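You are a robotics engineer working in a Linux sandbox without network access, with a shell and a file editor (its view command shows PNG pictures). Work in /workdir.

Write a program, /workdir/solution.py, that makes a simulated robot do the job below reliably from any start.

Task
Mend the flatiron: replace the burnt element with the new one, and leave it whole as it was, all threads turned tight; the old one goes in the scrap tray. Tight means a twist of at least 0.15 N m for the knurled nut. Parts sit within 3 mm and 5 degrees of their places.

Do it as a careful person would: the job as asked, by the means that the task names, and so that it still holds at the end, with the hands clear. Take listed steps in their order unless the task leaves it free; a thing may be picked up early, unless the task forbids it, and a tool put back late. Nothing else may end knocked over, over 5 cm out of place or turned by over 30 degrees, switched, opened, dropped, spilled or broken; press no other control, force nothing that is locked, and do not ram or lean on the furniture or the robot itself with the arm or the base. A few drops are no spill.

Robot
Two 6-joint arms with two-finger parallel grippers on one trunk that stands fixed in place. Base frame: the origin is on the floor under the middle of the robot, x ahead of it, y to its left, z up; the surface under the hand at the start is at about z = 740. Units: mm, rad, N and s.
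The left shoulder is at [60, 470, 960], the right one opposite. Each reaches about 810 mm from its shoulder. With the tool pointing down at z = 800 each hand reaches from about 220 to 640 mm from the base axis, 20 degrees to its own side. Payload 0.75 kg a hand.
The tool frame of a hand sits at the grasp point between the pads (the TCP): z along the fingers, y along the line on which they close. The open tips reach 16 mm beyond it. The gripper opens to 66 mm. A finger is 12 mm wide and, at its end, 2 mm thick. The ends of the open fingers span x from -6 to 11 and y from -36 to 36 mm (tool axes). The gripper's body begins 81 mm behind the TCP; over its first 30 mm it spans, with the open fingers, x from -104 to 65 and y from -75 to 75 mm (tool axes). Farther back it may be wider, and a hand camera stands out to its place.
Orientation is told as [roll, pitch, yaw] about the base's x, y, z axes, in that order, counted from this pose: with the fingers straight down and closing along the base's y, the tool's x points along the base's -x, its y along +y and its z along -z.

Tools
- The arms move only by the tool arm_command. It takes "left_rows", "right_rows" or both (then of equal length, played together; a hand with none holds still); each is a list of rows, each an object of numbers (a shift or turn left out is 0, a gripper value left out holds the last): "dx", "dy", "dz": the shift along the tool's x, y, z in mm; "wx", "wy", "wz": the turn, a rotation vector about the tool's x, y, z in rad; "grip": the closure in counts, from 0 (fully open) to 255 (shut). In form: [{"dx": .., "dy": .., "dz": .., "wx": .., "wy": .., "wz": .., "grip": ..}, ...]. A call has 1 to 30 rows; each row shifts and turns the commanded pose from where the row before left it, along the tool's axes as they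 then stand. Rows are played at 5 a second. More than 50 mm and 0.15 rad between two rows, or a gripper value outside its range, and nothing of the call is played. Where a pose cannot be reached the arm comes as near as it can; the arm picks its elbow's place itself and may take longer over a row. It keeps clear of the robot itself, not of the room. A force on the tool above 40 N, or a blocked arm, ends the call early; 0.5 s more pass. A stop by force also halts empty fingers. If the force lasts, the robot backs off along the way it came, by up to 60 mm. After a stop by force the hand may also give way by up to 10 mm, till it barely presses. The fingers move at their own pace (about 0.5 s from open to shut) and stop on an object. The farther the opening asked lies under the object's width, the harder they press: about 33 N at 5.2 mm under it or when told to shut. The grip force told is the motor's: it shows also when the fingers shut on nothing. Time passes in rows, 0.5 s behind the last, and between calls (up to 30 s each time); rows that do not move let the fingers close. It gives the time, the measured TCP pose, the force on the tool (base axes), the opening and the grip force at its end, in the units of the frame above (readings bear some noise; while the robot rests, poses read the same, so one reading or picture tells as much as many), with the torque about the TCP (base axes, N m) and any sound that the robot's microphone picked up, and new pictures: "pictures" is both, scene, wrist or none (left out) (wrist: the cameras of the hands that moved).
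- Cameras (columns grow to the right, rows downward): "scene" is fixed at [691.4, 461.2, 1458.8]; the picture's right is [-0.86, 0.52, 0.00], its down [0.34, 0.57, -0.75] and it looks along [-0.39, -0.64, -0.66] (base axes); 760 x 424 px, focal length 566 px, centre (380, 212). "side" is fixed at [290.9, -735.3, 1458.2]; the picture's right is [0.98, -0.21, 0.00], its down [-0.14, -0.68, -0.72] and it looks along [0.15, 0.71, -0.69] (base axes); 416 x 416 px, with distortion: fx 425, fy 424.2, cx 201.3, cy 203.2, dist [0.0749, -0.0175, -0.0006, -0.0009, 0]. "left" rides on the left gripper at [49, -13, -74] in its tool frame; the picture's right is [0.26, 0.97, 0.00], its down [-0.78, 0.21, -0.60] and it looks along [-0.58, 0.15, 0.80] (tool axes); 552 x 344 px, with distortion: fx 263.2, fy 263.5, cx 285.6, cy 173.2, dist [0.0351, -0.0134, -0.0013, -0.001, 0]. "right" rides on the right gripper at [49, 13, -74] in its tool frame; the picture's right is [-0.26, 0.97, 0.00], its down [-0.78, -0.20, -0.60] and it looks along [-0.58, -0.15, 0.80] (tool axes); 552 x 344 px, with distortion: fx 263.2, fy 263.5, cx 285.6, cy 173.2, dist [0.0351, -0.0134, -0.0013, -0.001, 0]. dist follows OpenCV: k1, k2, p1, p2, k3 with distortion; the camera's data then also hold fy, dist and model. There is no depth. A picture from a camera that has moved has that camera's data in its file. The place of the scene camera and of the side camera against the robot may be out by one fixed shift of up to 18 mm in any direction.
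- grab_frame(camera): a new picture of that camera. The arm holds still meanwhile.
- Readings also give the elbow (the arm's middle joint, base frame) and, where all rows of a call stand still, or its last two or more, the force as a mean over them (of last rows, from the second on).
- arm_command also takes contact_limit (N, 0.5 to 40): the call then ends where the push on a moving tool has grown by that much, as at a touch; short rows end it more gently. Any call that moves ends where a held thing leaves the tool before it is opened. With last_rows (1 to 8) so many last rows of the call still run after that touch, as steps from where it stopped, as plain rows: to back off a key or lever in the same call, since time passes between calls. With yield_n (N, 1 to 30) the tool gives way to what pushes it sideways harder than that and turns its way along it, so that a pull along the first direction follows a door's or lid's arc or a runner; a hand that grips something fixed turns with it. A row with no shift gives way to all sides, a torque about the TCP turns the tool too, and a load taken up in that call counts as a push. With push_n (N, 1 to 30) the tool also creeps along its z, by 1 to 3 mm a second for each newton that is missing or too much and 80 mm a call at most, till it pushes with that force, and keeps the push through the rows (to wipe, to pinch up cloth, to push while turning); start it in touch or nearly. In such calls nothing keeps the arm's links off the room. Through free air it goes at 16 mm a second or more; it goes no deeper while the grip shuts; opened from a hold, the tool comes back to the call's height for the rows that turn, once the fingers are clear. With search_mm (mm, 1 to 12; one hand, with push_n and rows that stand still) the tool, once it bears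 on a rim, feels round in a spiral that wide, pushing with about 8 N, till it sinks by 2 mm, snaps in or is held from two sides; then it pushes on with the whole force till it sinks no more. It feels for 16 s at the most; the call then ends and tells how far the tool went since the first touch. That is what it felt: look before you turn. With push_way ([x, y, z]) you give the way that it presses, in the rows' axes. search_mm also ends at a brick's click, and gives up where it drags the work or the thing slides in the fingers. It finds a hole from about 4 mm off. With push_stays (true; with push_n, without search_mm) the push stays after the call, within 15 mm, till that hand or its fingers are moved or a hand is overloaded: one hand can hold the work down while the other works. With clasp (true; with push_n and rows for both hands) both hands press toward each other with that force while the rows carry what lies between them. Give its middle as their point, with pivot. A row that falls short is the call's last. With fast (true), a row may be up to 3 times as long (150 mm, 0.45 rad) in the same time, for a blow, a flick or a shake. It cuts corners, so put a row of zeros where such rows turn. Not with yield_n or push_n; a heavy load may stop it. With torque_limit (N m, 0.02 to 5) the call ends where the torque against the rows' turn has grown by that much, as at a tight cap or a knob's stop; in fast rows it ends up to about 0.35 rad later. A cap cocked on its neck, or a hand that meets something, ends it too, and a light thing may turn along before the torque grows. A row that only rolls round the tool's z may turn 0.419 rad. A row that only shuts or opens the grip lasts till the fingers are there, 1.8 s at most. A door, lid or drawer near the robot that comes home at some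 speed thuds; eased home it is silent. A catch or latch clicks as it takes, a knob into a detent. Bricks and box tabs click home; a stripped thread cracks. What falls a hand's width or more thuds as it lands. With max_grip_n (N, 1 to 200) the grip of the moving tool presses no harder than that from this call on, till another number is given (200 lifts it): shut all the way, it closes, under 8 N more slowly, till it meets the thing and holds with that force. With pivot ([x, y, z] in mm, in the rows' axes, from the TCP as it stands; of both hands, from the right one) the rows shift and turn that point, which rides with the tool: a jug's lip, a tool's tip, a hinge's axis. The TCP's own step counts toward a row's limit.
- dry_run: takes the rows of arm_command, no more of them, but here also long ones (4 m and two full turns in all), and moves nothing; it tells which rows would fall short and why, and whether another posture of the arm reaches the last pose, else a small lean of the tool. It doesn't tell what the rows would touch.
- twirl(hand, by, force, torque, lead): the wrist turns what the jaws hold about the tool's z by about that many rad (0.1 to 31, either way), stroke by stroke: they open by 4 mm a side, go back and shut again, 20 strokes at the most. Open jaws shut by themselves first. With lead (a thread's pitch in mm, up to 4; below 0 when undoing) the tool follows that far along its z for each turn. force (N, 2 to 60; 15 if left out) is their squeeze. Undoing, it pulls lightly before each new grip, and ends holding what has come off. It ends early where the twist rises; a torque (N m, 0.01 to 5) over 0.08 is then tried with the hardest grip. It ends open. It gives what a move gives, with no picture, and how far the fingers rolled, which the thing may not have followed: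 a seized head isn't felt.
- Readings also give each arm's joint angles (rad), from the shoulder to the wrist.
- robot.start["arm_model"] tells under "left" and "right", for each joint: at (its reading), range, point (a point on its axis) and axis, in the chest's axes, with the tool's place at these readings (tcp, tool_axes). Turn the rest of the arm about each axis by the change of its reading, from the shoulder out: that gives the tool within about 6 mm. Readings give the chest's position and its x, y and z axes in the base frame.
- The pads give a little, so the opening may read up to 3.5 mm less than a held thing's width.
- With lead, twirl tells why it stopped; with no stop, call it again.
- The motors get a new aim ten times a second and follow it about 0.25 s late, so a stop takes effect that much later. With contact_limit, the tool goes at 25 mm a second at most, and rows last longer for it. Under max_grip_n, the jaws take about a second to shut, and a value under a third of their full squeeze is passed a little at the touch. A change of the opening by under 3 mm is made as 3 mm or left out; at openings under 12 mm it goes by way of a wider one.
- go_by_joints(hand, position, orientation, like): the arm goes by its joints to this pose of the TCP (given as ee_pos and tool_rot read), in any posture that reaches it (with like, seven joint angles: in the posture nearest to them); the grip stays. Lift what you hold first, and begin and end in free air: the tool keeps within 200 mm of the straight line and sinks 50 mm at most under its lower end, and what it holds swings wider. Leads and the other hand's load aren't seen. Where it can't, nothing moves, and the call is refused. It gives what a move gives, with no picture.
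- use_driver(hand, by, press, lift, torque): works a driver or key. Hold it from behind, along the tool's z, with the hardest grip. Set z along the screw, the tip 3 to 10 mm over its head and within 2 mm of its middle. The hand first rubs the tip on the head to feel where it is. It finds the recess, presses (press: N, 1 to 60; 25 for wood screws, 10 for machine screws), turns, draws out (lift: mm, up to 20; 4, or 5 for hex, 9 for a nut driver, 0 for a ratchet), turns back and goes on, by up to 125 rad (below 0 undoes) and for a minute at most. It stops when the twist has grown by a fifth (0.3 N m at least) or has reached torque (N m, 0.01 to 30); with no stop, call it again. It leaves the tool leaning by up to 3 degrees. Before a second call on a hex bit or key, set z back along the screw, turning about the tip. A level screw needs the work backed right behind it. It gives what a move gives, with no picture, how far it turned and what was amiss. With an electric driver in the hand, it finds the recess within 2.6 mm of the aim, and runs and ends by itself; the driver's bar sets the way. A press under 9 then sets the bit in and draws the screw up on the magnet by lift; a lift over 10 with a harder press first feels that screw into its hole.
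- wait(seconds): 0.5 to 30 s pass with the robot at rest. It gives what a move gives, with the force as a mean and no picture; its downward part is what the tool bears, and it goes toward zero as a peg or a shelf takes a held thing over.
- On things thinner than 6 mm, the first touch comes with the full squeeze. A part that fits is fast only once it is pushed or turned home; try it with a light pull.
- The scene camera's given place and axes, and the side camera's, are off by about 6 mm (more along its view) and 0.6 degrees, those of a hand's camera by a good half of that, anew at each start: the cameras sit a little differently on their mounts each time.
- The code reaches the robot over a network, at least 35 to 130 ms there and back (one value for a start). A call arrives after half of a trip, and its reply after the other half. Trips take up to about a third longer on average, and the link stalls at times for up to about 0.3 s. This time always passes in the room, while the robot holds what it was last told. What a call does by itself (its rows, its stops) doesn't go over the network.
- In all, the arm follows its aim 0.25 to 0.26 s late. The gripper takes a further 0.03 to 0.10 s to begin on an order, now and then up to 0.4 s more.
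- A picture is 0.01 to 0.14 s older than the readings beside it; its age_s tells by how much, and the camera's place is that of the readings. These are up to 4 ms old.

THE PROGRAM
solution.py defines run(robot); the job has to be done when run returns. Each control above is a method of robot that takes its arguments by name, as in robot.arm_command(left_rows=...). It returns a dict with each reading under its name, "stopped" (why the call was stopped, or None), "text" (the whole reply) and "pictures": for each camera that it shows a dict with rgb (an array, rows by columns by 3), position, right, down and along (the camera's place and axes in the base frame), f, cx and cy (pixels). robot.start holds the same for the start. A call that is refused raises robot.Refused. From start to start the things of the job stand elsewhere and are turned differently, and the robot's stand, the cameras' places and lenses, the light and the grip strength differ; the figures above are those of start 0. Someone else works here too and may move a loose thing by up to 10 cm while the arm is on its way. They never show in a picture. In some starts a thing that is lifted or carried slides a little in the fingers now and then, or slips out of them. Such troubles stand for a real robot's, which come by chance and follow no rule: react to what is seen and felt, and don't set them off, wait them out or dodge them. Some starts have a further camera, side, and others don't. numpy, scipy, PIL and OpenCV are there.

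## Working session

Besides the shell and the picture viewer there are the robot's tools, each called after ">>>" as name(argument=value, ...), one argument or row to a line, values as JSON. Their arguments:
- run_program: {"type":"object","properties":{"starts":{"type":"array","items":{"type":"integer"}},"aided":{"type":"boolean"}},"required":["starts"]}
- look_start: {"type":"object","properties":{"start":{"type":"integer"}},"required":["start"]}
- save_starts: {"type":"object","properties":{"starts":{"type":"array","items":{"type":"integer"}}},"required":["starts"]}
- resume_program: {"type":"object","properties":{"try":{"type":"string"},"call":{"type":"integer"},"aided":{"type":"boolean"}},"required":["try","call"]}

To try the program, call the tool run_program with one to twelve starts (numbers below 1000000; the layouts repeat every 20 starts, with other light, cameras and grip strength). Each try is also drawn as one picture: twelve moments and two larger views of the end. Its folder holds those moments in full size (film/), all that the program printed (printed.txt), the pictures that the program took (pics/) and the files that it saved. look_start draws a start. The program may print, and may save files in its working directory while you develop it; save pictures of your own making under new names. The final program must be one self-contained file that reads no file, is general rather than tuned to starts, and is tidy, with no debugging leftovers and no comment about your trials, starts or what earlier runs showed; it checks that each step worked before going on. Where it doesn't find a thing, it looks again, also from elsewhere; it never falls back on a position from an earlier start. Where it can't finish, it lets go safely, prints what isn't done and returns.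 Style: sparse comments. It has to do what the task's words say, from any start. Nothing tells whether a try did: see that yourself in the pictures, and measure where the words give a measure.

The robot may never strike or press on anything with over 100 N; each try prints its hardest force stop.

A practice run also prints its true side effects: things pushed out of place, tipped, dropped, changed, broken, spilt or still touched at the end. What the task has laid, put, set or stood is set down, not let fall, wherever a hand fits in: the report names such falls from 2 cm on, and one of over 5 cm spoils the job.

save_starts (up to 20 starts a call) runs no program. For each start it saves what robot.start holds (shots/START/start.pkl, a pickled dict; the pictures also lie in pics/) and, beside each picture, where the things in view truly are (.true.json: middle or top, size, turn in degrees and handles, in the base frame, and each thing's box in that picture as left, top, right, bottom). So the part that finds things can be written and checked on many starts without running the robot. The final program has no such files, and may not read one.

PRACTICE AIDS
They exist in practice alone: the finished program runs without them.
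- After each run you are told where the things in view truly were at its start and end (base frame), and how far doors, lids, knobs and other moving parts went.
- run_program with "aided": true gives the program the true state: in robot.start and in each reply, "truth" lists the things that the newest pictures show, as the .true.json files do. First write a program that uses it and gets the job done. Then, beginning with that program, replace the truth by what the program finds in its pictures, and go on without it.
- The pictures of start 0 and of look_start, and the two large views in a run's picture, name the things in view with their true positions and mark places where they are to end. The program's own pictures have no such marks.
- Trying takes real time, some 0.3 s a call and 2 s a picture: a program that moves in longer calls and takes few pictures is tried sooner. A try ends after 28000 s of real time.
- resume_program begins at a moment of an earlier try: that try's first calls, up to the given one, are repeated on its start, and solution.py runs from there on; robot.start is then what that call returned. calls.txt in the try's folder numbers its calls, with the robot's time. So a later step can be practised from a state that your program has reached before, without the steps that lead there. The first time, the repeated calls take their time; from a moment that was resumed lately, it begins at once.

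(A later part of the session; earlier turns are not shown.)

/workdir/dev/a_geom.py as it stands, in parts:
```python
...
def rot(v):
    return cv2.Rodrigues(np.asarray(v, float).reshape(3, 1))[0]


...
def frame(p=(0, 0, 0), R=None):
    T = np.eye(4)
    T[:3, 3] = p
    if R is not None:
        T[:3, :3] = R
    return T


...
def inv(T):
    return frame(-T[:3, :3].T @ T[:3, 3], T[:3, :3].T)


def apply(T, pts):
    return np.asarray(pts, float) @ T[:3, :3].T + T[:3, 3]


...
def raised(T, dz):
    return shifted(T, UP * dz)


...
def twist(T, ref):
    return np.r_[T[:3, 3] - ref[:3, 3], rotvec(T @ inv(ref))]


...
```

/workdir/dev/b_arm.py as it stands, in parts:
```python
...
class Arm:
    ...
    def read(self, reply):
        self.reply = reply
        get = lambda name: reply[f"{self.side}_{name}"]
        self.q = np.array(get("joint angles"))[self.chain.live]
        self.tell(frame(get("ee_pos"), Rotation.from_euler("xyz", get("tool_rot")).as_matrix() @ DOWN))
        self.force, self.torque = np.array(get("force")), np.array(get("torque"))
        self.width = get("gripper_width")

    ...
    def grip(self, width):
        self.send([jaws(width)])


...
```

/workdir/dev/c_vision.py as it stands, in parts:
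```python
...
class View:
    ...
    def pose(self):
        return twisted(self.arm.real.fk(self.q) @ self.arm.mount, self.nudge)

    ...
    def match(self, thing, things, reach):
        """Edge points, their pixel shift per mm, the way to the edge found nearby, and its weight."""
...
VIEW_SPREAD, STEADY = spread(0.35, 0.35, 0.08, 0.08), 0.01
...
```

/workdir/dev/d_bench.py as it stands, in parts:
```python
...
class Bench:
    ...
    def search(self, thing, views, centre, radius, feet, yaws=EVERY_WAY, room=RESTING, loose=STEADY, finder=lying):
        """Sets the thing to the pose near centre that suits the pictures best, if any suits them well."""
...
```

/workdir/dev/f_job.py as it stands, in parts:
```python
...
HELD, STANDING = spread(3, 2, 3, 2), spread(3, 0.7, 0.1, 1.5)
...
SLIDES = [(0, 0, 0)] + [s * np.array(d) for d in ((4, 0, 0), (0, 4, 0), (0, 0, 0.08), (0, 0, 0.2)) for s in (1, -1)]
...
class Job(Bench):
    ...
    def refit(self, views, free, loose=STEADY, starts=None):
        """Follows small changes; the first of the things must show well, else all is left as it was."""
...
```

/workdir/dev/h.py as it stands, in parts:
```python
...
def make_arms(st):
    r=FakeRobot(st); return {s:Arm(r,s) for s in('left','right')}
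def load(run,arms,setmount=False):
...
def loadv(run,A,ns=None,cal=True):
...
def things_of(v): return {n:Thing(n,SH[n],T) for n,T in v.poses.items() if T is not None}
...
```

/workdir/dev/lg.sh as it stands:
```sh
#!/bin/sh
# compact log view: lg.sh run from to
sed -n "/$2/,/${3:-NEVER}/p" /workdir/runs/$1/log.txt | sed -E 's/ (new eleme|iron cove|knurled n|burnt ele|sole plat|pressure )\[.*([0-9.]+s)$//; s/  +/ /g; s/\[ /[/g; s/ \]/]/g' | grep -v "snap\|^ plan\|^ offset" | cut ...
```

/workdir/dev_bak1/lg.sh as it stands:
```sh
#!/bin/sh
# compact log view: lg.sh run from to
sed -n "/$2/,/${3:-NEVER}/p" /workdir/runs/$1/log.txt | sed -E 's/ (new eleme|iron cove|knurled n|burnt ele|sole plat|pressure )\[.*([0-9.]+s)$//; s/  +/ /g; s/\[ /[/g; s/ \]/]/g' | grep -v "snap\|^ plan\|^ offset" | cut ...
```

```bash
cd /workdir; W=190 dev/lg.sh 027_start240 "step 5" "step 6" | sed -E 's/ T \[[^]]*\]//' | head -48; grep -n "refit" runs/027_start240/log.txt | sed -n '/burnt/p' | cut -c1-330 | head
```

```text
==== step 5 take out the burnt element
#208 2612s t=550.6 3r r p [429.6 -337.8 883.9] e [-0.6 -0.6 0.4] [-0. 0.1 0.5] F [0.1 -0.5 -3.] w 31.6 0.0 
#209 2615s t=552.8 7r r p [329.5 -421.1 988.6] e [-0.5 -1.1 -1.4] [-0. -0.1 -0.2] F [3.8 0.8 -0.3] w 31.6 0.1 
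#210 2620s t=556.9 17r l p [279.8 -91.5 885.2] e [-0.4 -0. 1.8] [0.3 0. 0.] F [-3. 7. -0.3] w 66.1 0.1 
#212 2626s t=560.6 14r l p [357. -43.7 886.7] e [0.1 -0.7 -0.] [0.2 -0.3 0.4] F [-4.2 6.5 -1.1] w 66.1 0.1 
 search burnt element [211, 213] True [362.18 -120.76 762.27 -0.04 0.39 -89.24] 0.88 moved [0. -1.7 1.5] 1.3s
#214 2639s t=566.8 8r l p [358.7 -73.4 883.5] e [1.3 1.3 0.] [0.1 -0.2 0.2] F [-4.2 7.5 -0.4] w 66.1 0.1 
#215 2640s t=568.1 3r l p [356.3 -73.7 832.4] e [-1.1 1. 2.4] [-0.1 0.3 -0.4] F [0.9 -0.5 2.3] w 66.1 0.1 
#216 2642s t=569.1 1r l p [356.5 -74.1 830.1] e [-0.9 0.6 0.1] [-0.3 0.2 -0.4] F [1.4 0. 1.5] w 33.9 0.3 
 refit [217] True burnt element 0.85/204 [0.75 0.32 9.97 -0.06 0.4 0.03]
#218 2645s t=570.5 2r l p [358.8 -76.9 810.6] e [-1. 1.8 -0.8] [0.2 0.2 -0.] F [-3.8 6.8 2.1] w 33.9 0.1 
#219 2646s t=571.5 2r l p [360.1 -79. 810.8] e [0.3 -0.4 -0.6] [-0.2 -0. -0.1] F [-3.9 7.3 -0.5] w 33.9 0.1 
#220 2648s t=573.0 4r l p [362.1 -83. 791.8] e [0.3 -0.9 -0.] [0.1 0.2 -0.1] F [-4.6 7.5 0.] w 33.9 0.1 
#221 2650s t=574.1 2r l p [362.3 -83.3 783.9] e [-0.2 -0.1 -2.] [0.2 0.3 -0.1] F [-3.8 7.2 1.7] w 33.9 0.1 
#222 2653s t=575.2 2r l p [362.7 -83.9 786.3] e [0.2 -0.7 0.4] [-0.3 -0.1 -0.] F [3.8 -7.3 -2.4] w 33.9 0.0 
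 approach 20.7s
#223 2656s t=576.3 1r l p [362.9 -83.8 786.4] e [0.4 -0.6 0.5] [-0.3 -0.1 -0.] F [4.3 -8.6 -0.1] w 16.5 33.0 
 clasp 3.3s
#224 2660s t=577.5 3r l p [362.4 -82.7 797.7] e [-0.4 1. -2.9] [0.6 0.2 0.1] F [0.4 -1.8 -3.3] w 16.5 33.3 
#225 2667s t=579.0 4r l p [361.2 -82.6 807.6] e [-1.7 1.2 -7.3] [0.6 0. -0.3] F [3.8 -9.2 -6.1] w 16.5 32.8 
#226 2673s t=580.5 4r l p [361.3 -82.6 826.2] e [-1.6 1.1 -2.9] [0.7 0.2 -0.] F [1. -1.3 -3.6] w 16.5 33.0 
#227 2677s t=581.9 4r l p [362.1 -84.3 846.3] e [-0.8 -0.5 3.] [0.2 -0.1 0.1] F [-0.5 1.2 -2.9] w 16.5 33.3 
 refit [228] True burnt element 0.80/150 [0.89 -0.62 69.57 0.06 0.26 -0.22]
 lift 22.7s
#229 2682s t=583.7 2r l p [362.9 -84.2 853.1] e [0.8 -0. -0.1] [-0.1 -0.1 -0.1] F [5.8 -8.4 -0.6] w 16.5 32.7 
#230 2690s t=587.4 15r l p [493. 149.9 854.] e [2.2 0.4 0.8] [-0.3 -0.2 0.4] F [6.3 -4.9 -2.] w 16.5 32.7 
#231 2693s t=588.9 4r l p [491.4 151.5 814.3] e [0.7 2.1 1.9] [-0.1 -0.4 0.1] F [0.6 0. 1.6] w 16.5 32.9 
 refit [232] True burnt element 0.68/150 [-232.68 131.86 37.55 -0.46 0.56 -0.34]
#233 2698s t=590.6 2r l p [491.2 149.7 787.5] e [0.8 0.1 0.9] [0.3 -0.1 0.1] F [1. -0.9 1.7] w 16.5 33.2 
#234 2703s t=592.2 5r l p [491.4 149.2 776.5] e [1.1 -0.4 3.] [0.1 -0.2 0.1] F [-1.5 1.9 6.2] w 16.5 33.3 
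#235 2710s t=594.2 1r l p [491.4 149.2 776.6] e [1.1 -0.4 3.1] [0. -0.2 0.1] F [1. -0.5 0.] w 33.6 0.1 
#236 2713s t=595.9 5r l p [484.1 154.9 821.6] e [-1.7 -2.7 1.2] [0. 0.1 -0.3] F [4.9 -2.2 -3.2] w 33.6 0.1 
 release 9.8s
 set_down 34.2s
==== checkpoint 5 at call 236, 2713s
==== step 6 fit the new element
301:  refit [173] True cover 0.70/70 [ 12.37 133.59  37.02   0.32   0.62  -0.31] new eleme[360,106,773]-90/0 pressure [360,-134,774]-90/0 iron cove[494,-150,832]-90/1 knurled n[288,-207,760]-69/0 knurled n[403,5,760]-99/0 burnt ele[360,-133,773]-90/0 sole plat[360,-137,779]-90/0 0.3s
328:  refit [188] True pressure plate 0.76/121 [-0.68  0.47 11.99 -0.05 -0.1   0.2 ] new eleme[360,106,773]-90/0 pressure [360,-134,774]-90/0 iron cove[491,-148,794]-90/0 knurled n[288,-207,760]-69/0 knurled n[403,5,760]-99/0 burnt ele[360,-133,773]-90/0 sole plat[360,-137,779]-90/0 0.1s
340:  refit [197] True pressure plate 0.76/67 [ 0.3  -0.17 65.37  0.18 -0.72 -0.18] new eleme[360,106,773]-90/0 pressure [361,-134,829]-90/1 iron cove[491,-148,794]-90/0 knurled n[288,-207,760]-69/0 knurled n[403,5,760]-99/0 burnt ele[361,-134,773]-90/0 sole plat[361,-137,779]-90/0 0.3s
375:  refit [217] True burnt element 0.85/204 [ 0.75  0.32  9.97 -0.06  0.4   0.03] new eleme[360,106,773]-90/0 pressure [419,-342,766]180/0 iron cove[491,-148,794]-90/0 knurled n[288,-207,760]-69/0 knurled n[403,5,760]-99/0 burnt ele[361,-134,773]-90/0 sole plat[361,-137,779]-90/0 0.1s
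389:  refit [228] True burnt element 0.80/150 [ 0.89 -0.62 69.57  0.06  0.26 -0.22] new eleme[360,106,773]-90/0 pressure [419,-342,766]180/0 iron cove[491,-148,794]-90/0 knurled n[288,-207,760]-69/0 knurled n[403,5,760]-99/0 burnt ele[360,-134,833]-90/0 sole plat[359,-137,779]-90/0 0.5s
395:  refit [232] True burnt element 0.68/150 [-232.68  131.86   37.55   -0.46    0.56   -0.34] new eleme[360,106,773]-90/0 pressure [419,-342,766]180/0 iron cove[491,-148,794]-90/0 knurled n[288,-207,760]-69/0 knurled n[403,5,760]-99/0 burnt ele[491,101,801]-90/1 sole plat[359,-137,779]-90/0 0.5s
419:  refit [246] True new element 0.82/213 [-239.45    0.35   10.27   -0.27    0.2    -0.3 ] new eleme[360,106,773]-90/0 pressure [419,-342,766]180/0 iron cove[491,-148,794]-90/0 knurled n[288,-207,760]-69/0 knurled n[403,5,760]-99/0 burnt ele[491,98,763]-90/0 sole plat[359,-137,779]-90/0 0.3s
430:  refit [254] True new element 0.78/155 [-238.43    0.09   35.01   -0.46   -0.09   -1.28] new eleme[359,105,798]-91/0 pressure [419,-342,766]180/0 iron cove[491,-148,794]-90/0 knurled n[288,-207,760]-69/0 knurled n[403,5,760]-99/0 burnt ele[491,98,763]-90/0 sole plat[359,-137,779]-90/0 0.5s
442:  refit [263, 260, 262] True new element 0.76/536 [-0.2   2.94 70.45  0.67 -0.61  0.78] sole 0.77/239 [ 360.16 -122.42  752.17    0.01    0.01  -89.6 ] new eleme[362,-134,834]-89/1 pressure [419,-342,766]180/0 iron cove[491,-148,794]-90/0 knurled n[288,-207,760]-69/0 knurled n[403,5,760]-99/0 burnt ele[491,98,763]-90/0 sole 
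456:  refit [274, 273] True new element 0.80/338 [-1.28  0.46 40.95 -0.91  0.17  0.11] sole 0.82/125 [ 359.97 -121.8   751.75    0.02   -0.    -89.66] new eleme[359,-133,803]-90/1 pressure [419,-342,766]180/0 iron cove[491,-148,794]-90/0 knurled n[288,-207,760]-69/0 knurled n[403,5,760]-99/0 burnt ele[491,98,763]-90/0 sole plat[
```

```bash
cd /workdir; W=190 dev/lg.sh 027_start240 "step 9" "step 10" | sed -E 's/ T \[[^]]*\]//' | head -36;  grep -n "refit\|search" runs/027_start240/log.txt | awk -F: '$1>600' | sed -n '/burnt element/p' | sed -E 's/new eleme.*(burnt ele\[[^ ]*).*/\1/' | cut -c1-200 | head
```

```text
==== step 9 leave the burnt element in the scrap tray
#459 3628s t=975.8 12r r p [326.6 -419.2 987.2] e [-3.4 0.8 -2.8] [0.8 0.7 0.3] F [3.7 0.5 1.] w 41.5 0.0 
#460 3633s t=980.1 18r l p [437.4 99.1 902.4] e [-0.1 -2.4 2.9] [-0.1 -0.3 -0.2] F [-3.3 3.4 -0.2] w 65.5 0.0 
#462 3638s t=983.6 13r l p [463.2 154.5 900.4] e [1. -2.5 1.] [-0.5 -0.1 -0.] F [5.8 -5. -0.3] w 65.5 0.0 
 search burnt element [461, 463] True [490.8 111.57 752.17 -0.14 0.39 -89.68] 0.93 moved [0.4 0.3 -1.3] 1.2s
#464 3676s t=1002.7 5r l p [486.3 156.7 882.8] e [-0.2 -0.9 -0.7] [0.2 0.2 0.1] F [4.7 -4.2 -1.1] w 65.5 0.1 
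#465 3678s t=1004.0 3r l p [486.3 155.4 819.7] e [-0.2 -2.3 -0.2] [-0.2 0.1 0.2] F [0.8 -0.5 2.3] w 65.5 0.1 
#466 3679s t=1005.0 1r l p [486.2 155.5 819.2] e [-0.3 -2.2 -0.7] [-0.2 0.1 0.2] F [-0.2 0.4 1.1] w 33.6 0.1 
 refit [467] True burnt element 0.85/204 [-230.06 131.12 -1.43 -0.17 0.38 0.19]
#468 3681s t=1006.4 2r l p [490.1 152.6 802.5] e [1.6 -1.2 1.4] [-0.1 -0.1 0.1] F [-3.7 3.3 2.] w 33.6 0.1 
#469 3683s t=1007.5 2r l p [489.7 153.1 801.2] e [1.2 -0.7 0.1] [-0.1 -0.1 0.1] F [5.8 -2.6 -2.1] w 33.6 0.0 
#470 3684s t=1008.5 2r l p [488.5 154.1 800.7] e [0.1 0.3 -0.4] [-0.1 0. 0.1] F [5.5 -3.5 -1.8] w 33.6 0.1 
#471 3686s t=1010.0 4r l p [491.2 152.3 781.6] e [0.6 1.9 0.2] [-0.1 -0.2 0.2] F [-3.9 2. 1.1] w 33.6 0.1 
#472 3687s t=1011.0 2r l p [492.5 149.4 776.2] e [1.3 0.1 0.6] [-0. -0.1 -0.] F [-4.5 2.5 1.4] w 33.6 0.0 
#473 3689s t=1012.1 2r l p [489.2 149.9 773.3] e [-2. 0.6 -2.3] [0.2 0.2 -0.1] F [0.8 -1.3 1.4] w 33.6 0.1 
#474 3690s t=1013.2 2r l p [491.5 148.7 775.8] e [0.4 -0.6 0.2] [0.1 -0. -0.2] F [0.1 -0.5 0.4] w 33.6 0.1 
 approach 33.8s
#475 3692s t=1014.2 1r l p [491.8 149.1 775.8] e [0.6 -0.2 0.2] [-0. -0.1 -0.3] F [-2.1 0.7 1.6] w 16.5 33.2 
 clasp 2.0s
#476 3696s t=1015.9 5r l p [491.2 149.8 800.] e [-0.6 0.7 -0.9] [-0.1 -0.1 -0.1] F [0.3 -0.5 -2.8] w 16.5 32.9 
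 refit [477] True burnt element 0.81/148 [-230.65 130.92 23.09 -0.51 0.25 0.15]
 lift 5.1s
#478 3700s t=1017.8 3r l p [490.5 150.6 840.1] e [-0.5 1. 0.8] [0.1 -0.2 -0.1] F [0.6 -0.4 -3.2] w 16.5 33.4 
#479 3705s t=1020.5 10r l p [470.1 -11. 843.7] e [0.2 -1.1 4.5] [-0.4 0.1 -0.3] F [-5.6 7.4 -0.2] w 16.5 33.0 
#480 3708s t=1021.9 3r l p [471.9 -10.8 814.5] e [2. -1. 2.6] [-0.3 -0.3 0.2] F [-0.7 0.4 -0.1] w 16.5 33.2 
 refit [481] True burnt element 0.76/147 [-70.24 111.31 37.93 0.26 -0.47 0.44]
#482 3712s t=1023.6 2r l p [469.7 -9.5 786.2] e [-0.2 0.4 0.2] [0.1 0.1 0.] F [-0.7 1.4 1.] w 16.5 33.4 
#483 3717s t=1025.2 5r l p [469.4 -9.4 776.] e [-0.5 0.4 3.1] [0.1 0.1 0.1] F [-5.3 6.9 4.7] w 16.5 33.2 
#484 3723s t=1027.1 1r l p [469.4 -9.3 776.] e [-0.5 0.5 3.1] [0.1 0.1 0.1] F [-4.2 4.1 -0.9] w 33.6 0.0 
#485 3726s t=1028.8 5r l p [465.2 0.1 818.4] e [0.8 1.5 -1.6] [0.3 0. 0.3] F [7.4 -7.7 -2.1] w 33.6 0.1 
 release 8.6s
 set_down 28.6s
#486 3729s t=1030.6 3r l p [464.9 1.9 884.6] e [-0.3 1.9 1.1] [0.3 0.3 0.1] F [0.6 -0.8 -2.9] w 33.6 0.1 
#487 3736s t=1035.1 19r l p [329.6 420.4 990.7] e [-0.4 0.4 0.7] [0.1 -0.4 -0.3] F [4.1 -1.4 -0.6] w 33.6 0.0 
#488 3740s t=1038.4 13r r p [421. -45.8 899.8] e [-0.4 -1.1 2.9] [-0.3 -0.3 0.2] F [-5.4 -6.1 -0.6] w 41.5 0.2 
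#489 3742s t=1039.5 1r r p [421.5 -44.9 899.7] e [0.1 -0.2 2.8] [-0.3 -0.3 0.2] F [-5.8 -6. -1.] w 65.5 0.0 
729:  search burnt element [461, 463] True [490.8  111.57 752.17  -0.14   0.39 -89.68] 0.93 moved [ 0.4  0.3 -1.3] 1.2s
746:  refit [467] True burnt element 0.85/204 [-230.06  131.12   -1.43   -0.17    0.38    0.19] burnt ele[491,98,763]-90/0
759:  refit [477] True burnt element 0.81/148 [-230.65  130.92   23.09   -0.51    0.25    0.15] burnt ele[491,99,787]-90/0
765:  refit [481] True burnt element 0.76/147 [-70.24 111.31  37.93   0.26  -0.47   0.44] burnt ele[470,-61,802]-90/1
780:  search burnt element [490, 492] True [469.3  -44.25 751.6   -0.15  -0.05 -89.47] 0.79 moved [-0.4  3.7 -1.9] 1.3s
788:  refit [496] True burnt element 0.88/171 [-76.47 109.91  -1.54  -0.14  -0.04   0.56] burnt ele[468,-60,763]-90/0
810:  search burnt element [510, 512] False [473.94 -40.54 778.56   0.17   0.29 -88.94] 0.88 moved [0. 0. 0.] 1.3s
825:  search burnt element [518, 522, 524, 526] True [472.01 -41.34 752.04  -0.8    0.6  -90.33] 0.71 moved [ -1.9  -0.8 -26.5] 28.6s
834:  refit [531] True burnt element 0.75/192 [-80.15 113.16  -1.39  -0.8    0.56  -0.3 ] burnt ele[471,-55,763]-91/0
847:  refit [541] True burnt element 0.80/126 [-81.04 113.17  22.05  -0.67  -0.18  -0.09] burnt ele[471,-55,786]-91/0
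```

```bash
cd /workdir; sed -n 789,826p runs/027_start240/log.txt | sed -E 's/ T \[[^]]*\]//; s/  +/ /g' | cut -c1-170; echo; grep -h "has left\|left the\|no longer" runs/02[5-7]*/log.txt | sed -E 's/ T \[[^]]*\]//; s/  +/ /g' | cut -c1-260 | head
```

```text
#497 3760s t=1050.4 2r r p [470.1 -5.7 805.8] e [0.6 2.1 5.2] [ 0.2 -0.4 -0. ] F [-5.2 -5.9 0.9] w 33.6 0.1 
#498 3761s t=1051.5 2r r p [469.1 -7.2 799.4] e [-0.5 0.6 -1.2] [ 0. -0.3 0.1] F [3.3 2. 1. ] w 33.6 0.1 
#499 3763s t=1053.0 4r r p [470.7 -3.9 783.6] e [ 1.3 -0.4 2.6] [ 0. -0.3 0.1] F [-6.4 -6.6 1.9] w 33.6 0.2 
#500 3764s t=1054.0 2r r p [470.7 -3.8 775.5] e [ 1.3 -1.5 0.3] [-0.1 -0.2 0. ] F [-5.7 -6.9 1.9] w 33.6 0.1 
#501 3766s t=1055.1 2r r p [469.3 -3.5 775.3] e [-0.2 -1.2 0.1] [-0. 0.3 -0. ] F [-6.6 -7.2 0.8] w 33.6 0.1 
#502 3768s t=1056.2 2r r p [471.5 -1.6 775.9] e [2.1 0.7 0.7] [ 0.1 -0.1 -0. ] F [-6.8 -7.2 1.9] w 33.6 0.1 
 approach 16.9s
#503 3771s t=1057.3 1r r p [472. -1.1 775.7] e [2.6 1.2 0.5] [ 0.3 -0.4 -0.2] F [4.9 4.4 3.8] w 16.5 32.9 
 clasp 3.7s
#504 3777s t=1059.1 5r r p [473.1 0.8 802.6] e [1. 1.9 1.9] [ 0.3 -0.3 0.4] F [ 4.4 4.5 -2.3] w 4.3 0.0 
#505 3779s t=1060.2 1r r p [472.6 0.1 802.3] e [0.6 1.2 1.6] [ 0. -0.2 0.4] F [ 1.1 1.7 -3. ] w 33.9 0.0 
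#506 3781s t=1061.8 5r r p [471.7 -7.7 849. ] e [-0.8 1.8 2.7] [ 0.1 -0.2 -0.2] F [ 9.1 8.9 -0.4] w 33.9 0.0 
 release 4.0s
 recover 4.0s
 plan burnt element 0.35 right [180. 12. -15.] [ 433. -337. 757. -180.] 0.3s
#507 3784s t=1063.3 2r r p [472.3 -10.2 881.2] e [ 0.7 -2.5 -2.3] [-0.4 0.3 -0.2] F [ 2.1 1.8 -1.6] w 33.9 0.1 
#508 3789s t=1067.0 15r r p [426. -36.3 898.3] e [0.4 1.1 1.4] [ 0.3 -0.5 0.1] F [3.9 5.6 0. ] w 33.9 0.0 
#509 3790s t=1068.1 1r r p [425.7 -36.2 898.7] e [0.1 1.2 1.8] [ 0.3 -0.5 0. ] F [ 3. 3. -1.3] w 66.1 0.1 
#510 snap right [ 0.2 0.2 -0.2]
#511 3795s t=1071.6 13r r p [453.9 -81.7 896.7] e [ 0.4 2.7 -0.2] [ 0.5 0. -0.2] F [ 5.7 4.6 -0.9] w 66.1 0.1 
#512 snap right [-0. 0.3 0.2]
 search burnt element [510, 512] False [473.94 -40.54 778.56 0.17 0.29 -88.94] 0.88 moved [0. 0. 0.] 1.3s
#513 3804s t=1076.6 14r r p [388.8 -25.8 966.1] e [-0.4 1. -1.5] [-0.1 0.2 -0. ] F [-5.8 -6.8 -3.3] w 66.1 0.0 
#514 snap right [ 0.3 -0.1 -0.1]
#515 3809s t=1079.2 9r r p [400.4 -85.3 966.9] e [ 0.2 -0.7 -0.7] [0.2 0. 0.1] F [5.2 7.3 1.3] w 66.1 0.1 
#516 snap right [0.2 0.1 0. ]
#517 3813s t=1081.7 8r r p [ 444.9 -122.1 966.8] e [-1. -0.4 -0.7] [ 0. 0.1 -0.2] F [-5.2 -5.1 -1.6] w 66.1 0.1 
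#518 snap right [-0. 0.2 0.5]
#519 3819s t=1085.5 14r r p [ 328.1 -422. 988.7] e [-1.9 -2. -1.3] [ 0.5 -0.1 0.4] F [2.5 0.6 1. ] w 66.1 0.0 
#520 3824s t=1088.6 12r l p [451.1 65.6 959.9] e [-0.5 -0.9 -0.5] [-0.2 0.1 -0.2] F [-6.1 6.2 -2.1] w 33.6 0.0 
#521 3826s t=1090.5 1r l p [451. 64.8 960. ] e [-0.6 -1.7 -0.4] [-0.4 0.1 -0.2] F [ 1.5 -0.7 1.1] w 65.5 0.0 
#522 snap left [-0.3 0.3 -0.1]
#523 3831s t=1093.3 9r l p [389.4 26.9 958.8] e [ 1.6 -0.1 -1.6] [ 0.2 -0. 0.2] F [ 4.2 -6.4 0. ] w 65.5 0.2 
#524 snap left [0.4 0.2 0.1]
#525 3836s t=1096.0 9r l p [345.8 -41.7 949.9] e [-1.5 -0.6 1.1] [-0.1 -0.2 -0. ] F [-4.8 8.6 -1.9] w 65.5 0.1 
#526 snap left [ 0.1 -0.2 0.1]
 search burnt element [518, 522, 524, 526] True [472.01 -41.34 752.04 -0.8 0.6 -90.33] 0.71 moved [ -1.9 -0.8 -26.5] 28.6s
 offset burnt element [136.89 -10.53] 0.0s

#248 2118s t=598.1 4r l p [361.9 253. 853.6] e [0.8 0.8 1.8] [ 0.1 -0.1 -0.2] F [ 1. -0.7 0.8] w 0.0 26.0 stopped in row 4 (left hand): the held thing left the tool; the commanded pose is now the measured one 
#246 2127s t=567.5 13r l p [355.8 132.9 856.8] e [ -0.7 122. 3.5] [ 0. -0.1 -0.3] F [-0.3 1.4 -0.3] w 0.0 25.9 stopped in row 6 (left hand): the held thing left the tool; the commanded pose is now the measured one 
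#355 3194s t=782.2 2r r p [ 496.9 -124.5 864.9] e [-1.1 -1.1 13.5] [ 0.7 -1. 0. ] F [1.9 1.1 0.4] w 0.0 24.6 stopped in row 1 (right hand): the held thing left the tool; the commanded pose is now the measured one 
#185 2276s t=502.9 3r r p [366.1 -27.6 830.1] e [ 5.7 6.1 11.4] [ 1.3 -1.1 -0.1] F [1.1 0.1 0.2] w 0.0 25.4 stopped in row 3 (right hand): the held thing left the tool; the commanded pose is now the measured one 
```

```bash
cd /workdir; cat tmp/f3.py; cat dev/h.py | head -70; grep -c "" runs/027_start245/log.txt; grep -n "refit" runs/027_start245/log.txt | tail -12 | sed -E 's/new eleme[^ ]* //; s/knurled n[^ ]* //g; s/burnt ele\[.*//; s/  +/ /g' | cut -c1-220
```

```text
exec(open('/workdir/dev/h.py').read())
A=make_arms(245); V=loadv('027_start245',A,(192,197)); 
ims=[]
for v in V:
    S=things_of(v); t=S['pressure plate']; ims+=[draw(v,[t],s=1.5)]
    ims+=[cv2.resize(v.rgb[...,::-1],None,fx=1.5,fy=1.5)]
sheet(ims,2)
# offline harness: load logs into Views
import sys,pickle,copy,time
for f in ('a_geom','b_arm','c_shapes','c_vision','d_bench','f_job'): exec(open(f'/workdir/dev/{f}.py').read())
np.set_printoptions(precision=2,suppress=True,linewidth=170)
class FakeRobot:
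    def __init__(s,st): s.start=pickle.load(open(f'/workdir/shots/{st%20}/start.pkl','rb'))
def cam_of(c): return frame(c['position'],Rotation.from_matrix(np.array([c['right'],c['down'],c['along']]).T).as_matrix())
def make_arms(st):
    r=FakeRobot(st); return {s:Arm(r,s) for s in('left','right')}
def load(run,arms,setmount=False):
    V=[];ms={'left':[],'right':[]}
    for l in pickle.load(open(f'/workdir/runs/{run}/log.pkl','rb')):
        d=l['d']; s=l['side']
        if s not in d.get('pictures',{}): continue
        for a in arms.values(): a.read(d)
        v=View(arms[s],d['pictures'][s],arms.values()); v.tag=l.get('tag',''); v.truth=d.get('truth'); V.append(v)
        ms[s].append(inv(arms[s].told)@cam_of(d['pictures'][s]))
    if setmount:
      for s,m in ms.items():
        if m: arms[s].told_mount=frame(np.mean([x[:3,3] for x in m],0),Rotation.from_matrix([x[:3,:3] for x in m]).mean().as_matrix()); arms[s].calibrate(arms[s].errors)
    return V
def draw(v,things,s=2,reach=1.5,gam=.8):
    im=cv2.resize((255*(v.rgb[...,::-1]/255)**gam).astype(np.uint8),None,fx=s,fy=s,interpolation=cv2.INTER_CUBIC)
    for t in things:
        i,p,g,m,w=v.match(t,things,reach)
        if len(p)==0: continue
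        for u,mm,ww in zip(v.project(p)[0],m,w):
            cv2.circle(im,tuple(((u+.5)*s*16-8).astype(int)),18,(0,255,0) if ww>.15 and abs(mm)<.9 else (0,0,255),-1,cv2.LINE_AA,4)
    return im
def sheet(ims,cols,f='/workdir/tmp/a.png'):
    ims=list(ims)
    while len(ims)%cols: ims.append(ims[0]*0)
    cv2.imwrite(f,np.vstack([np.hstack(ims[i:i+cols]) for i in range(0,len(ims),cols)]))
def ortho(v,T,x0,x1,y0,y1,s=4,gam=.8):
    ys,xs=np.meshgrid(np.arange(y1,y0,-1/s),np.arange(x0,x1,1/s),indexing='ij'); P=apply(T,np.stack([xs,ys,xs*0],-1).reshape(-1,3))
    u,_,ok=v.project(P); u=u.reshape(*xs.shape,2).astype(np.float32)
    o=cv2.remap(v.rgb,u[...,0],u[...,1],cv2.INTER_CUBIC)[...,::-1].copy(); o[~ok.reshape(xs.shape)]=0
    return (255*(o/255)**gam).astype(np.uint8)
def ticks(o,x0,y1,s=4):
    for x in range(-400,800,10): cv2.line(o,(int((x-x0)*s),0),(int((x-x0)*s),14 if x%50==0 else 6),(0,255,0) if x else (0,0,255))
    for y in range(-400,800,10): cv2.line(o,(0,int((y1-y)*s)),(14 if y%50==0 else 6,int((y1-y)*s)),(0,255,0) if y else (0,0,255))
    return o
def calib(A,st,name='cal'):
    for s,(e,x,m) in pickle.load(open(f'/workdir/tmp/{name}{st}.pkl','rb')).items(): A[s].told_mount,A[s].expected=m,x; A[s].calibrate(e)
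def savecal(A,st,name='cal'): pickle.dump({s:(a.errors,a.expected,a.told_mount) for s,a in A.items()},open(f'/workdir/tmp/{name}{st}.pkl','wb'))
def showcal(A):
    for a in A.values(): print('  ',a.errors*([57.3]*6+([1]*3+[57.3]*3)*2))
def fitshape(fn,p,sig,groups,reaches=(5,4,3,3,2,2,2,1.5,1.5,1.5),sp=None):
    # groups: (views, thing, scene); fn(p) must keep its number of points
    p=np.array(p,float); p0=p.copy(); sig=np.broadcast_to(sig,p.shape); n=len(p); pri=[g[1].pose for g in groups]
    sps=[g[3] if len(g)>3 else sp if sp is not None else spread(3,.02,.01,1) for g in groups]
    for reach in reaches:
        S=fn(p); SS=[fn(p+.01*e) for e in np.eye(n)]; D=np.stack([(x.points-S.points)/.01 for x in SS],2); DR=np.stack([(abs(x.radius)-abs(S.radius))/.01 for x in SS],1)
        VV=list(dict.fromkeys(v for g in groups for v in g[0])); N=n+6*len(groups)+6*len(VV); H=np.zeros((N,N)); G=np.zeros(N); ms=[]
        for k,(vs,t,sc,*_) in enumerate(groups):
            t.shape=S
            for v in vs:
                i,pts,g,m,w=v.match(t,[t,*sc],reach)
                if not len(i): continue
                ms.append(m[w>.15]); w=w/(1+(m/(.4*reach))**2)**2/.36; J=np.zeros((len(i),N))
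                J[:,:n]=np.einsum('ni,nip->np',g@t.pose[:3,:3],D[i])+DR[i]*np.linalg.norm(g,axis=1)[:,None]; J[:,n+6*k:n+6*k+6]=lever(g,pts,t.pose); a=n+6*len(groups)+6*VV.index(v); J[:,a:a+6]=-lever(g,pts,v.pose)
                H+=J.T*w@J; G+=J.T@(w*m)
        s=np.r_[sig,np.concatenate(sps),np.tile(VIEW_SPREAD*.6,len(VV))]; now=np.r_[p-p0,np.concatenate([twist(g[1].pose,q) for g,q in zip(groups,pri)]),np.concatenate([v.nudge for v in VV])]
        C=np.linalg.inv(H+np.diag(s**-2.)); d=C@(G-now/s**2); p+=d[:n]
        for k,g in enumerate(groups): g[1].pose=twisted(g[1].pose,d[n+6*k:n+6*k+6])
        for k,v in enumerate(VV): a=n+6*len(groups)+6*k; v.nudge=v.nudge+d[a:a+6]
    print('p',p,'\n sd',np.sqrt(np.diag(C))[:n],'med',np.median(abs(np.concatenate(ms))))
    for g in groups: g[1].shape=fn(p); print('  pose',pose6(g[1].pose))
    return p
def pose6(T): return np.r_[T[:3,3],Rotation.from_matrix(T[:3,:3]).as_euler('xyz',degrees=True)]
382
119: refit [50] True cover 0.89/138 [-0.16 -0.08 9.93 -0.48 0.08 0.11] iron cove[460,-38,804]-90/0 sole plat[460,-39,779]-90/0 0.1s
171: refit [86] True front nut 0.71/35 [76.59 1.04 67.29 -0.2 0.27 0.31] iron cove[460,-37,804]-90/0 sole plat[460,-38,779]-90/0 0.4s
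177: refit [90] True front nut 0.74/35 [ 81.65 -71.62 34.27 0.38 0.26 0.09] iron cove[460,-37,804]-90/0 sole plat[460,-38,779]-90/0 0.4s
199: refit [105] True cover 0.93/150 [ 0.29 0.67 9.62 -0.33 -0.12 0.24] iron cove[460,-37,804]-90/0 sole plat[460,-38,779]-90/0 0.1s
244: refit [134] True rear nut 0.73/34 [-77.86 -0.69 65.55 -0.32 -3.8 0.04] iron cove[461,-38,804]-90/0 sole plat[461,-39,779]-90/0 0.3s
250: refit [138] True rear nut 0.76/34 [-138.69 43.5 33.64 0.07 -0.04 -0.32] iron cove[461,-38,804]-90/0 sole plat[461,-39,779]-90/0 0.3s
276: refit [152] True cover 0.87/99 [ 0.2 -0.43 9.87 -0.19 -0.08 0.07] iron cove[461,-38,804]-90/0 sole plat[461,-39,779]-90/0 0.1s
289: refit [162] True cover 0.98/62 [ 0.09 0.94 62.44 -0.44 -2.27 -0.26] iron cove[461,-40,857]-90/1 sole plat[460,-38,779]-90/0 0.4s
295: refit [166] True cover 0.76/58 [-223.95 129.88 33.02 -0.15 1.74 -0.75] pressure [460,-35,774]-90/0 iron cove[589,183,827]-90/2 
322: refit [181] True pressure plate 0.80/121 [ 0. 0.05 11.7 -0.28 -0.01 0.19] pressure [460,-35,774]-90/0 iron cove[592,184,794]-89/0 
336: refit [192] True pressure plate 0.69/69 [-3.43 0.88 65.76 -1.05 -0.5 0.08] pressure [460,-33,828]-90/0 iron cove[592,184,794]-89/0 
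343: refit [197] False pressure plate 0.36/76 [215.62 70.09 40.04 -0.32 -0.26 -90.45] pressure [518,-240,796]180/2 iron cove[592,184,794]-89/0 
```

```bash
cd /workdir; sed -n 70,95p dev/h.py; for r in 226 259 240; do echo == $r; grep "refit" runs/027_start$r/log.txt | grep -v " nut 0" | python3 -c "
import sys,re
for l in sys.stdin:
    m=re.match(r'\s*refit (\[.*?\]) (\w+) ([a-z ]+) (\S+) (\[.*?\])',l)
    k={'cover':'iron cove','pressure plate':'pressure ','burnt element':'burnt ele','new element':'new eleme'}.get(m.group(3))
    t=re.search(re.escape(k)+r'(\[[^ ]*)',l[m.end():]) if k else None
    if t and float(m.group(5)[1:-1].split()[2])>20: print(m.group(1),m.group(2)[0],m.group(3)[:5],m.group(4),re.sub(' +',' ',m.group(5)),t.group(1))
"; done
```

```text
def pose6(T): return np.r_[T[:3,3],Rotation.from_matrix(T[:3,:3]).as_euler('xyz',degrees=True)]
def nline(S,a,b,tone,n,**k): S.line(a,b,tone,np.linalg.norm(np.subtract(a,b))/n,**k)
def nrod(S,a,b,r,tone,n,**k): S.rod(a,b,r,tone,np.linalg.norm(np.subtract(a,b))/n,**k)
XS=[-62,-22,2,28,54,80,105]; Y=-math.pi/2
def nboat(S,xs,ws,z,tone,n=4,nose=1,**k):
    for sg in(1,-1):
        for i in range(len(xs)-1):
            a,b=(xs[i],-sg*ws[i],z),(xs[i+1],-sg*ws[i+1],z); nline(S,*((a,b) if sg>0 else (b,a)),tone,n,**k)
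    nline(S,(xs[0],ws[0],z),(xs[0],-ws[0],z),tone,16,**k)
    if nose: nline(S,(xs[-1],-ws[-1],z),(xs[-1],ws[-1],z),tone,nose,**k)

def loadv(run,A,ns=None,cal=True):
    import glob
    V=[]
    for f in sorted(glob.glob(f'/workdir/runs/{run}/v/*.pkl')):
        n=int(f[-8:-4])
        if ns is not None and n not in ns: continue
        d=pickle.load(open(f,'rb'))
        for s,a in A.items():
            a.q,a.width=d['hands'][s][:2]
            if cal: e,x,m=d['cal'][s]; a.told_mount,a.expected=m,x; a.calibrate(e)
        v=View(A[d['side']],d['pic'],A.values()); v.n=n; v.poses=d['poses']; v.truth=d['truth']; v.hs=d['hands']; V.append(v)
    return V
SH={'board':board_shape(),'scrap tray':tray_shape(),'sole':sole_shape(),'pressure plate':plate_shape(),'burnt element':element_shape(False),'new element':element_shape(True),'cover':cover_shape(),'front nut':nut_shape(),'rear nut':nut_shape()}
def things_of(v): return {n:Thing(n,SH[n],T) for n,T in v.poses.items() if T is not None}
def label(im,t): cv2.putText(im,str(t),(4,16),0,.55,(0,255,255),2); return im
== 226
[153] T cover 0.95/61 [ 0.99 0.3 62.81 0.32 -0.29 -0.16] [360,-38,858]-89/0
[157] T cover 0.60/62 [-157.39 134.24 35.52 -0.39 0.21 -0.42] [493,123,832]-90/1
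[187] T press 0.88/59 [-2.91 2.47 66.68 0.04 -0.26 0.14] [362,-32,830]-89/0
[191] T press 0.87/57 [ 61.51 106.68 41.32 0.05 0.4 -49.23] [459,-93,804]-139/1
[219] T burnt 0.92/102 [-0.79 -0.1 66.25 0.43 -0.04 -0.17] [361,-33,829]-89/0
[223] T burnt 0.83/106 [217.85 65.67 41.45 0.18 -0.69 -91.08] [418,-242,804]180/1
[248] T new e 0.74/166 [-237.39 2.54 33.38 -0.08 0.14 0.08] [360,206,797]-89/0
[257, 254, 256] T new e 0.75/575 [-2.4 2.38 69.88 0.35 -0.21 -0.16] [362,-33,834]-89/0
[269, 268] T new e 0.80/364 [-1.53 -0.16 41.16 -0.46 0.69 0.15] [360,-34,805]-89/1
[305] T press 0.91/61 [ 58.71 105.29 26.98 -2.28 -1.47 -50.75] [460,-90,792]-140/3
[313, 310, 312] T press 0.78/424 [ 1.46 3.81 72.63 -0.46 0.69 0.2 ] [363,-34,836]-89/1
[325, 324] T press 0.77/244 [ 0.84 0.23 38.68 -0.04 -0.32 0.06] [360,-34,803]-89/1
[349] T cover 0.69/61 [-161.36 134.22 21.17 0.44 -0.74 -1.1 ] [493,127,816]-90/0
[359, 355, 358] T cover 0.79/471 [-0.52 3.43 62.35 -0.24 -0.49 -0.07] [364,-38,857]-89/1
[371, 370] T cover 0.88/265 [-1.06 0.59 37.82 0.32 0.23 0.1 ] [361,-37,833]-89/0
== 259
[162] T cover 0.94/67 [-1.17 0.06 63.71 -0.48 -1.35 0.07] [411,-39,858]-90/1
[166] T cover 0.58/67 [-162.08 133.84 38.16 0.74 0.54 -0.19] [544,121,832]-90/2
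[192] T press 0.85/71 [-3.55 3.95 69.3 -0.36 -0.03 -0.06] [414,-32,832]-90/0
[197] T press 0.68/71 [216.76 70.15 41.03 -0.1 -0.34 -90.41] [470,-242,804]180/1
[224] T burnt 0.92/116 [ 0.21 -0.72 66.75 -0.29 -0.35 0.21] [410,-34,830]-90/0
[228] T burnt 0.83/114 [ 67.26 104.29 35.25 -0.21 -0.57 -48.25] [506,-98,799]-139/0
[251] T new e 0.70/165 [-239. -2. 33.57 -0.43 0.53 0.82] [410,207,797]-90/0
[260, 257, 259] T new e 0.76/558 [-4.35 0.7 70.35 -0.06 0.07 -0.21] [410,-32,834]-90/0
[272, 271] T new e 0.76/337 [-1.94 0.2 38.02 -0.44 7.92 0.23] [409,-35,801]-90/8
[278, 275, 277] T new e 0.81/533 [-1.11 -0.23 65.72 -0.53 7.86 0.36] [408,-35,828]-89/8
[290, 289] T new e 0.79/350 [-0.94 -0.09 35.33 -0.9 0.57 -0.09] [409,-34,799]-90/1
[312] T press 0.77/73 [216.4 68.29 25.68 -0.29 -0.02 -90.67] [469,-243,789]180/0
[322, 319, 321] T press 0.65/412 [-1.57 4.93 71.1 -0.28 0.57 1.25] [412,-33,836]-89/1
[335, 334] T press 0.73/252 [ 1.02 1.59 45.61 1.4 -0.43 0.34] [409,-34,811]-90/2
[356] T cover 0.66/67 [-159.82 134.85 24.62 0.76 0.45 -0.02] [544,122,818]-90/0
[366, 362, 365] T cover 0.75/460 [-0.35 -1.27 66.64 -0.87 -0.15 0.23] [408,-37,861]-90/1
[379, 378] T cover 0.89/262 [-0.79 -0.35 30.7 -0.63 0.12 -0.33] [409,-37,825]-90/1
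[415] T burnt 0.88/121 [ 61. 104.82 25.08 -0.53 -3.16 -48.48] [506,-94,790]-139/3
[419] T burnt 0.87/120 [214.98 69.15 37.41 0.51 -0.6 -90.22] [468,-242,801]180/0
== 240
[169] T cover 0.96/69 [-3.42 3.27 68.37 -0.11 -0.01 -0.15] [364,-134,864]-89/0
[173] T cover 0.70/70 [ 12.37 133.59 37.02 0.32 0.62 -0.31] [494,-150,832]-90/1
[197] T press 0.76/67 [ 0.3 -0.17 65.37 0.18 -0.72 -0.18] [361,-134,829]-90/1
[201] T press 0.77/70 [217.25 69.31 42.49 -0.43 -0.64 -90.07] [422,-341,804]180/1
[228] T burnt 0.80/150 [ 0.89 -0.62 69.57 0.06 0.26 -0.22] [360,-134,833]-90/0
[232] T burnt 0.68/150 [-232.68 131.86 37.55 -0.46 0.56 -0.34] [491,101,801]-90/1
[254] T new e 0.78/155 [-238.43 0.09 35.01 -0.46 -0.09 -1.28] [359,105,798]-91/0
[263, 260, 262] T new e 0.76/536 [-0.2 2.94 70.45 0.67 -0.61 0.78] [362,-134,834]-89/1
[274, 273] T new e 0.80/338 [-1.28 0.46 40.95 -0.91 0.17 0.11] [359,-133,803]-90/1
[297] T press 0.57/68 [214.92 73.02 27.09 0.16 -0.96 -90.33] [420,-343,791]180/0
[306, 303, 305] T press 0.73/442 [ 2.1 2.82 70.2 -0.61 1.48 0.77] [360,-135,834]-90/1
[320, 317, 319] T press 0.81/418 [-3.01 -0.06 64.7 0.12 0.43 0.01] [357,-129,829]-91/1
[332, 331] T press 0.71/215 [ 0.16 0.05 39.72 -0.37 -0.24 -0.12] [358,-133,803]-91/1
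[354] F cover 0.19/67 [ 5.3 137.59 32.69 0.8 0.6 0.52] [493,-148,794]-90/0
[380] F cover 0.13/105 [ 10.69 135.78 49.1 1.24 0.65 1.53] [493,-148,794]-90/0
[400] T cover 0.83/70 [ 6.52 134.5 23.65 -0.31 -0.08 1. ] [493,-147,818]-90/0
[409, 405, 408] T cover 0.87/490 [ 1.39 -0.95 63.05 -0.26 -0.2 -0.29] [357,-137,858]-91/0
[419, 418] T cover 0.93/262 [ 2.5 -0.97 34.39 -0.4 -0.14 -0.31] [358,-137,829]-91/0
[427, 423, 426] T cover 0.89/487 [ 0.9 0.04 66.25 -0.09 -0.04 0.06] [358,-136,861]-91/0
[437, 436] T cover 0.91/263 [ 2.29 -1.09 34.59 -0.33 -0.06 -0.38] [358,-137,829]-91/0
[445, 441, 444] T cover 0.88/485 [ 0.87 -1.3 65.68 -0.2 -0.34 0.12] [357,-136,860]-91/0
[453, 452] T cover 0.94/264 [ 2.05 -0.6 35.82 0.11 0.3 -0.2 ] [358,-137,830]-91/1
[477] T burnt 0.81/148 [-230.65 130.92 23.09 -0.51 0.25 0.15] [491,99,787]-90/0
[481] T burnt 0.76/147 [-70.24 111.31 37.93 0.26 -0.47 0.44] [470,-61,802]-90/1
[541] T burnt 0.80/126 [-81.04 113.17 22.05 -0.67 -0.18 -0.09] [471,-55,786]-91/0
[545] T burnt 0.54/122 [216.67 73.01 35.71 0.97 2.76 -92.22] [419,-340,800]177/3
```

```bash
cd /workdir; cat > tmp/sl.py <<'E'
exec(open('/workdir/dev/h.py').read())
import re,glob
rng=np.random.default_rng(1)
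cases=[]
for run in ['027_start%d'%s for s in (226,240,242,245,249,255,259)]:
    A=make_arms(int(run[-3:]))
    ns=[int(m.group(1)) for m in re.finditer(r'refit \[(\d+)\] \w+ (?:cover|pressure|burnt|new)',open(f'runs/{run}/log.txt').read())]
    for n in ns:
        d=pickle.load(open(f'runs/{run}/v/{n:04d}.pkl','rb')); h=d['hands'][d['side']]
        if h[2] and 'nut' not in h[2] and not (run[-3:]=='240' and n in (354,380)): cases.append((run,n))
print(len(cases))
class J(Job):
    def __init__(s,S): s.S=S
    scene=property(lambda s:[t for n,t in s.S.items() if n!='board'])
def starts_old(arm,pose,hold,thing):
    x,y,z=apply(hold,thing.shape.grip.point)
    return [pose@frame((x+dx,0,z+dz),rot((0,turn,0)))@frame((-x,-y,-z))@hold for dx,dz,turn in SLIDES]
def mk(drops,turns):
    def f(arm,pose,hold,thing):
        P=pose@frame(apply(hold,thing.shape.grip.point))
        return [raised(P@frame(R=rot((0,t,0)))@inv(P)@thing.pose,-d) for d in drops for t in turns]
    return f
V={'old':starts_old,'a':mk((0,4,8),(0,.07,-.07,.15,-.15)),'b':mk((0,6),(0,.1,-.1))}
res={k:[] for k in V}
for run,n in cases[int(sys.argv[1])::2]:
    A=make_arms(int(run[-3:])); v,=loadv(run,A,(n,)); S=things_of(v); arm=v.arm; name,hold=v.hs[arm.side][2:]; t=S[name]; j=J(S); pose=arm.pose
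    t.pose=pose@hold
    ok=j.refit([v],{t:HELD},[STEADY],V['a'](arm,pose,hold,t)); base=t.pose; bs=t.score
    if not ok or (run[-3:],n)==('245',197): print(run,n,name,ok,bs,twist(base,pose@hold)*[1,1,1,57,57,57])
    if not ok: continue
    for d,turn in ((6.4,rng.uniform(-.14,.14)),(0,0)):
        P=pose@frame(apply(inv(pose)@base,t.shape.grip.point))
        prior=raised(P@frame(R=rot((0,turn,0)))@inv(P)@base,d) if d else pose@hold
        for k,f in V.items():
            t.pose=prior; t0=time.time(); ok=j.refit([v],{t:HELD},[STEADY],f(arm,pose,inv(pose)@prior,t))
            pts=t.shape.footprint; e=apply(t.pose,pts)-apply(base,pts)
            res[k].append((name[0],d,ok,abs(e[:,2]).max(),np.linalg.norm(e[:,:2],axis=1).max(),time.time()-t0))
for k,r in res.items():
    for nm in 'cpbn':
      for d in (6.4,0):
        x=np.array([a[2:] for a in r if a[0]==nm and a[1]==d],float); print(k,nm,d,len(x),'ok',x[:,0].mean().round(2),'z',np.percentile(x[:,1],[50,80,100]),'xy',np.percentile(x[:,2],[50,80,100]),x[:,3].mean().round(1))
E
(OMP_NUM_THREADS=1 python3 tmp/sl.py 0 > tmp/o0 2>&1 & OMP_NUM_THREADS=1 python3 tmp/sl.py 1 > tmp/o1 2>&1; wait); cat tmp/o0; grep -v "^old\|^b" tmp/o1
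```

```text
66
027_start245 197 pressure plate True 0.8366666666666667 [-1.82  0.06 -7.3  -1.15  1.58  0.74]
old c 6.4 10 ok 0.7 z [ 7.3  15.02 18.71] xy [3.52 6.88 8.37] 0.4
old c 0 10 ok 1.0 z [0.08 0.65 4.89] xy [0.03 0.6  2.83] 0.4
old p 6.4 10 ok 0.2 z [12.69 17.8  21.19] xy [1.7  3.13 3.29] 0.4
old p 0 10 ok 0.9 z [ 0.    0.07 10.75] xy [0.   0.08 2.71] 0.4
old b 6.4 10 ok 0.1 z [11.79 17.46 24.24] xy [0.99 1.58 2.48] 0.5
old b 0 10 ok 1.0 z [0.   0.03 3.23] xy [0.   0.02 0.7 ] 0.5
old n 6.4 3 ok 0.67 z [ 0.94  9.28 14.83] xy [0.56 0.77 0.91] 0.5
old n 0 3 ok 1.0 z [0.  0.3 0.5] xy [0.   0.17 0.29] 0.4
a c 6.4 10 ok 1.0 z [1.32 2.34 2.63] xy [0.8  1.33 4.13] 0.7
a c 0 10 ok 1.0 z [0. 0. 0.] xy [0. 0. 0.] 0.7
a p 6.4 10 ok 1.0 z [0.83 1.48 2.42] xy [0.52 1.26 1.54] 0.6
a p 0 10 ok 1.0 z [0. 0. 0.] xy [0. 0. 0.] 0.6
a b 6.4 10 ok 1.0 z [0.4  0.78 1.1 ] xy [0.13 0.26 0.87] 0.8
a b 0 10 ok 1.0 z [0. 0. 0.] xy [0. 0. 0.] 0.8
a n 6.4 3 ok 1.0 z [0.07 0.11 0.13] xy [0.03 0.06 0.07] 0.8
a n 0 3 ok 1.0 z [0. 0. 0.] xy [0. 0. 0.] 0.7
b c 6.4 10 ok 1.0 z [0.65 1.05 1.42] xy [0.83 1.58 2.03] 0.3
b c 0 10 ok 1.0 z [0.   0.15 1.64] xy [0.   0.17 3.61] 0.3
b p 6.4 10 ok 1.0 z [0.75 1.98 3.66] xy [0.63 1.21 1.22] 0.3
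b p 0 10 ok 1.0 z [0.   0.   2.65] xy [0.   0.   1.43] 0.3
b b 6.4 10 ok 1.0 z [0.12 0.36 1.25] xy [0.03 0.07 0.08] 0.3
b b 0 10 ok 1.0 z [0.   0.   3.24] xy [0.   0.   0.73] 0.3
b n 6.4 3 ok 1.0 z [0.03 0.04 0.04] xy [0.02 0.03 0.03] 0.3
b n 0 3 ok 1.0 z [0. 0. 0.] xy [0. 0. 0.] 0.3
66
a c 6.4 10 ok 1.0 z [ 1.06  3.4  10.13] xy [ 0.62  4.06 10.45] 0.6
a c 0 10 ok 1.0 z [0. 0. 0.] xy [0. 0. 0.] 0.6
a p 6.4 10 ok 1.0 z [1.55 1.65 1.77] xy [1.19 1.8  1.96] 0.6
a p 0 10 ok 1.0 z [0. 0. 0.] xy [0. 0. 0.] 0.6
a b 6.4 10 ok 0.9 z [ 0.46  0.86 16.99] xy [0.17 0.67 1.18] 0.7
a b 0 10 ok 1.0 z [0. 0. 0.] xy [0. 0. 0.] 0.7
a n 6.4 3 ok 1.0 z [0.33 0.43 0.49] xy [0.15 0.34 0.47] 0.8
a n 0 3 ok 1.0 z [0. 0. 0.] xy [0. 0. 0.] 0.8
```

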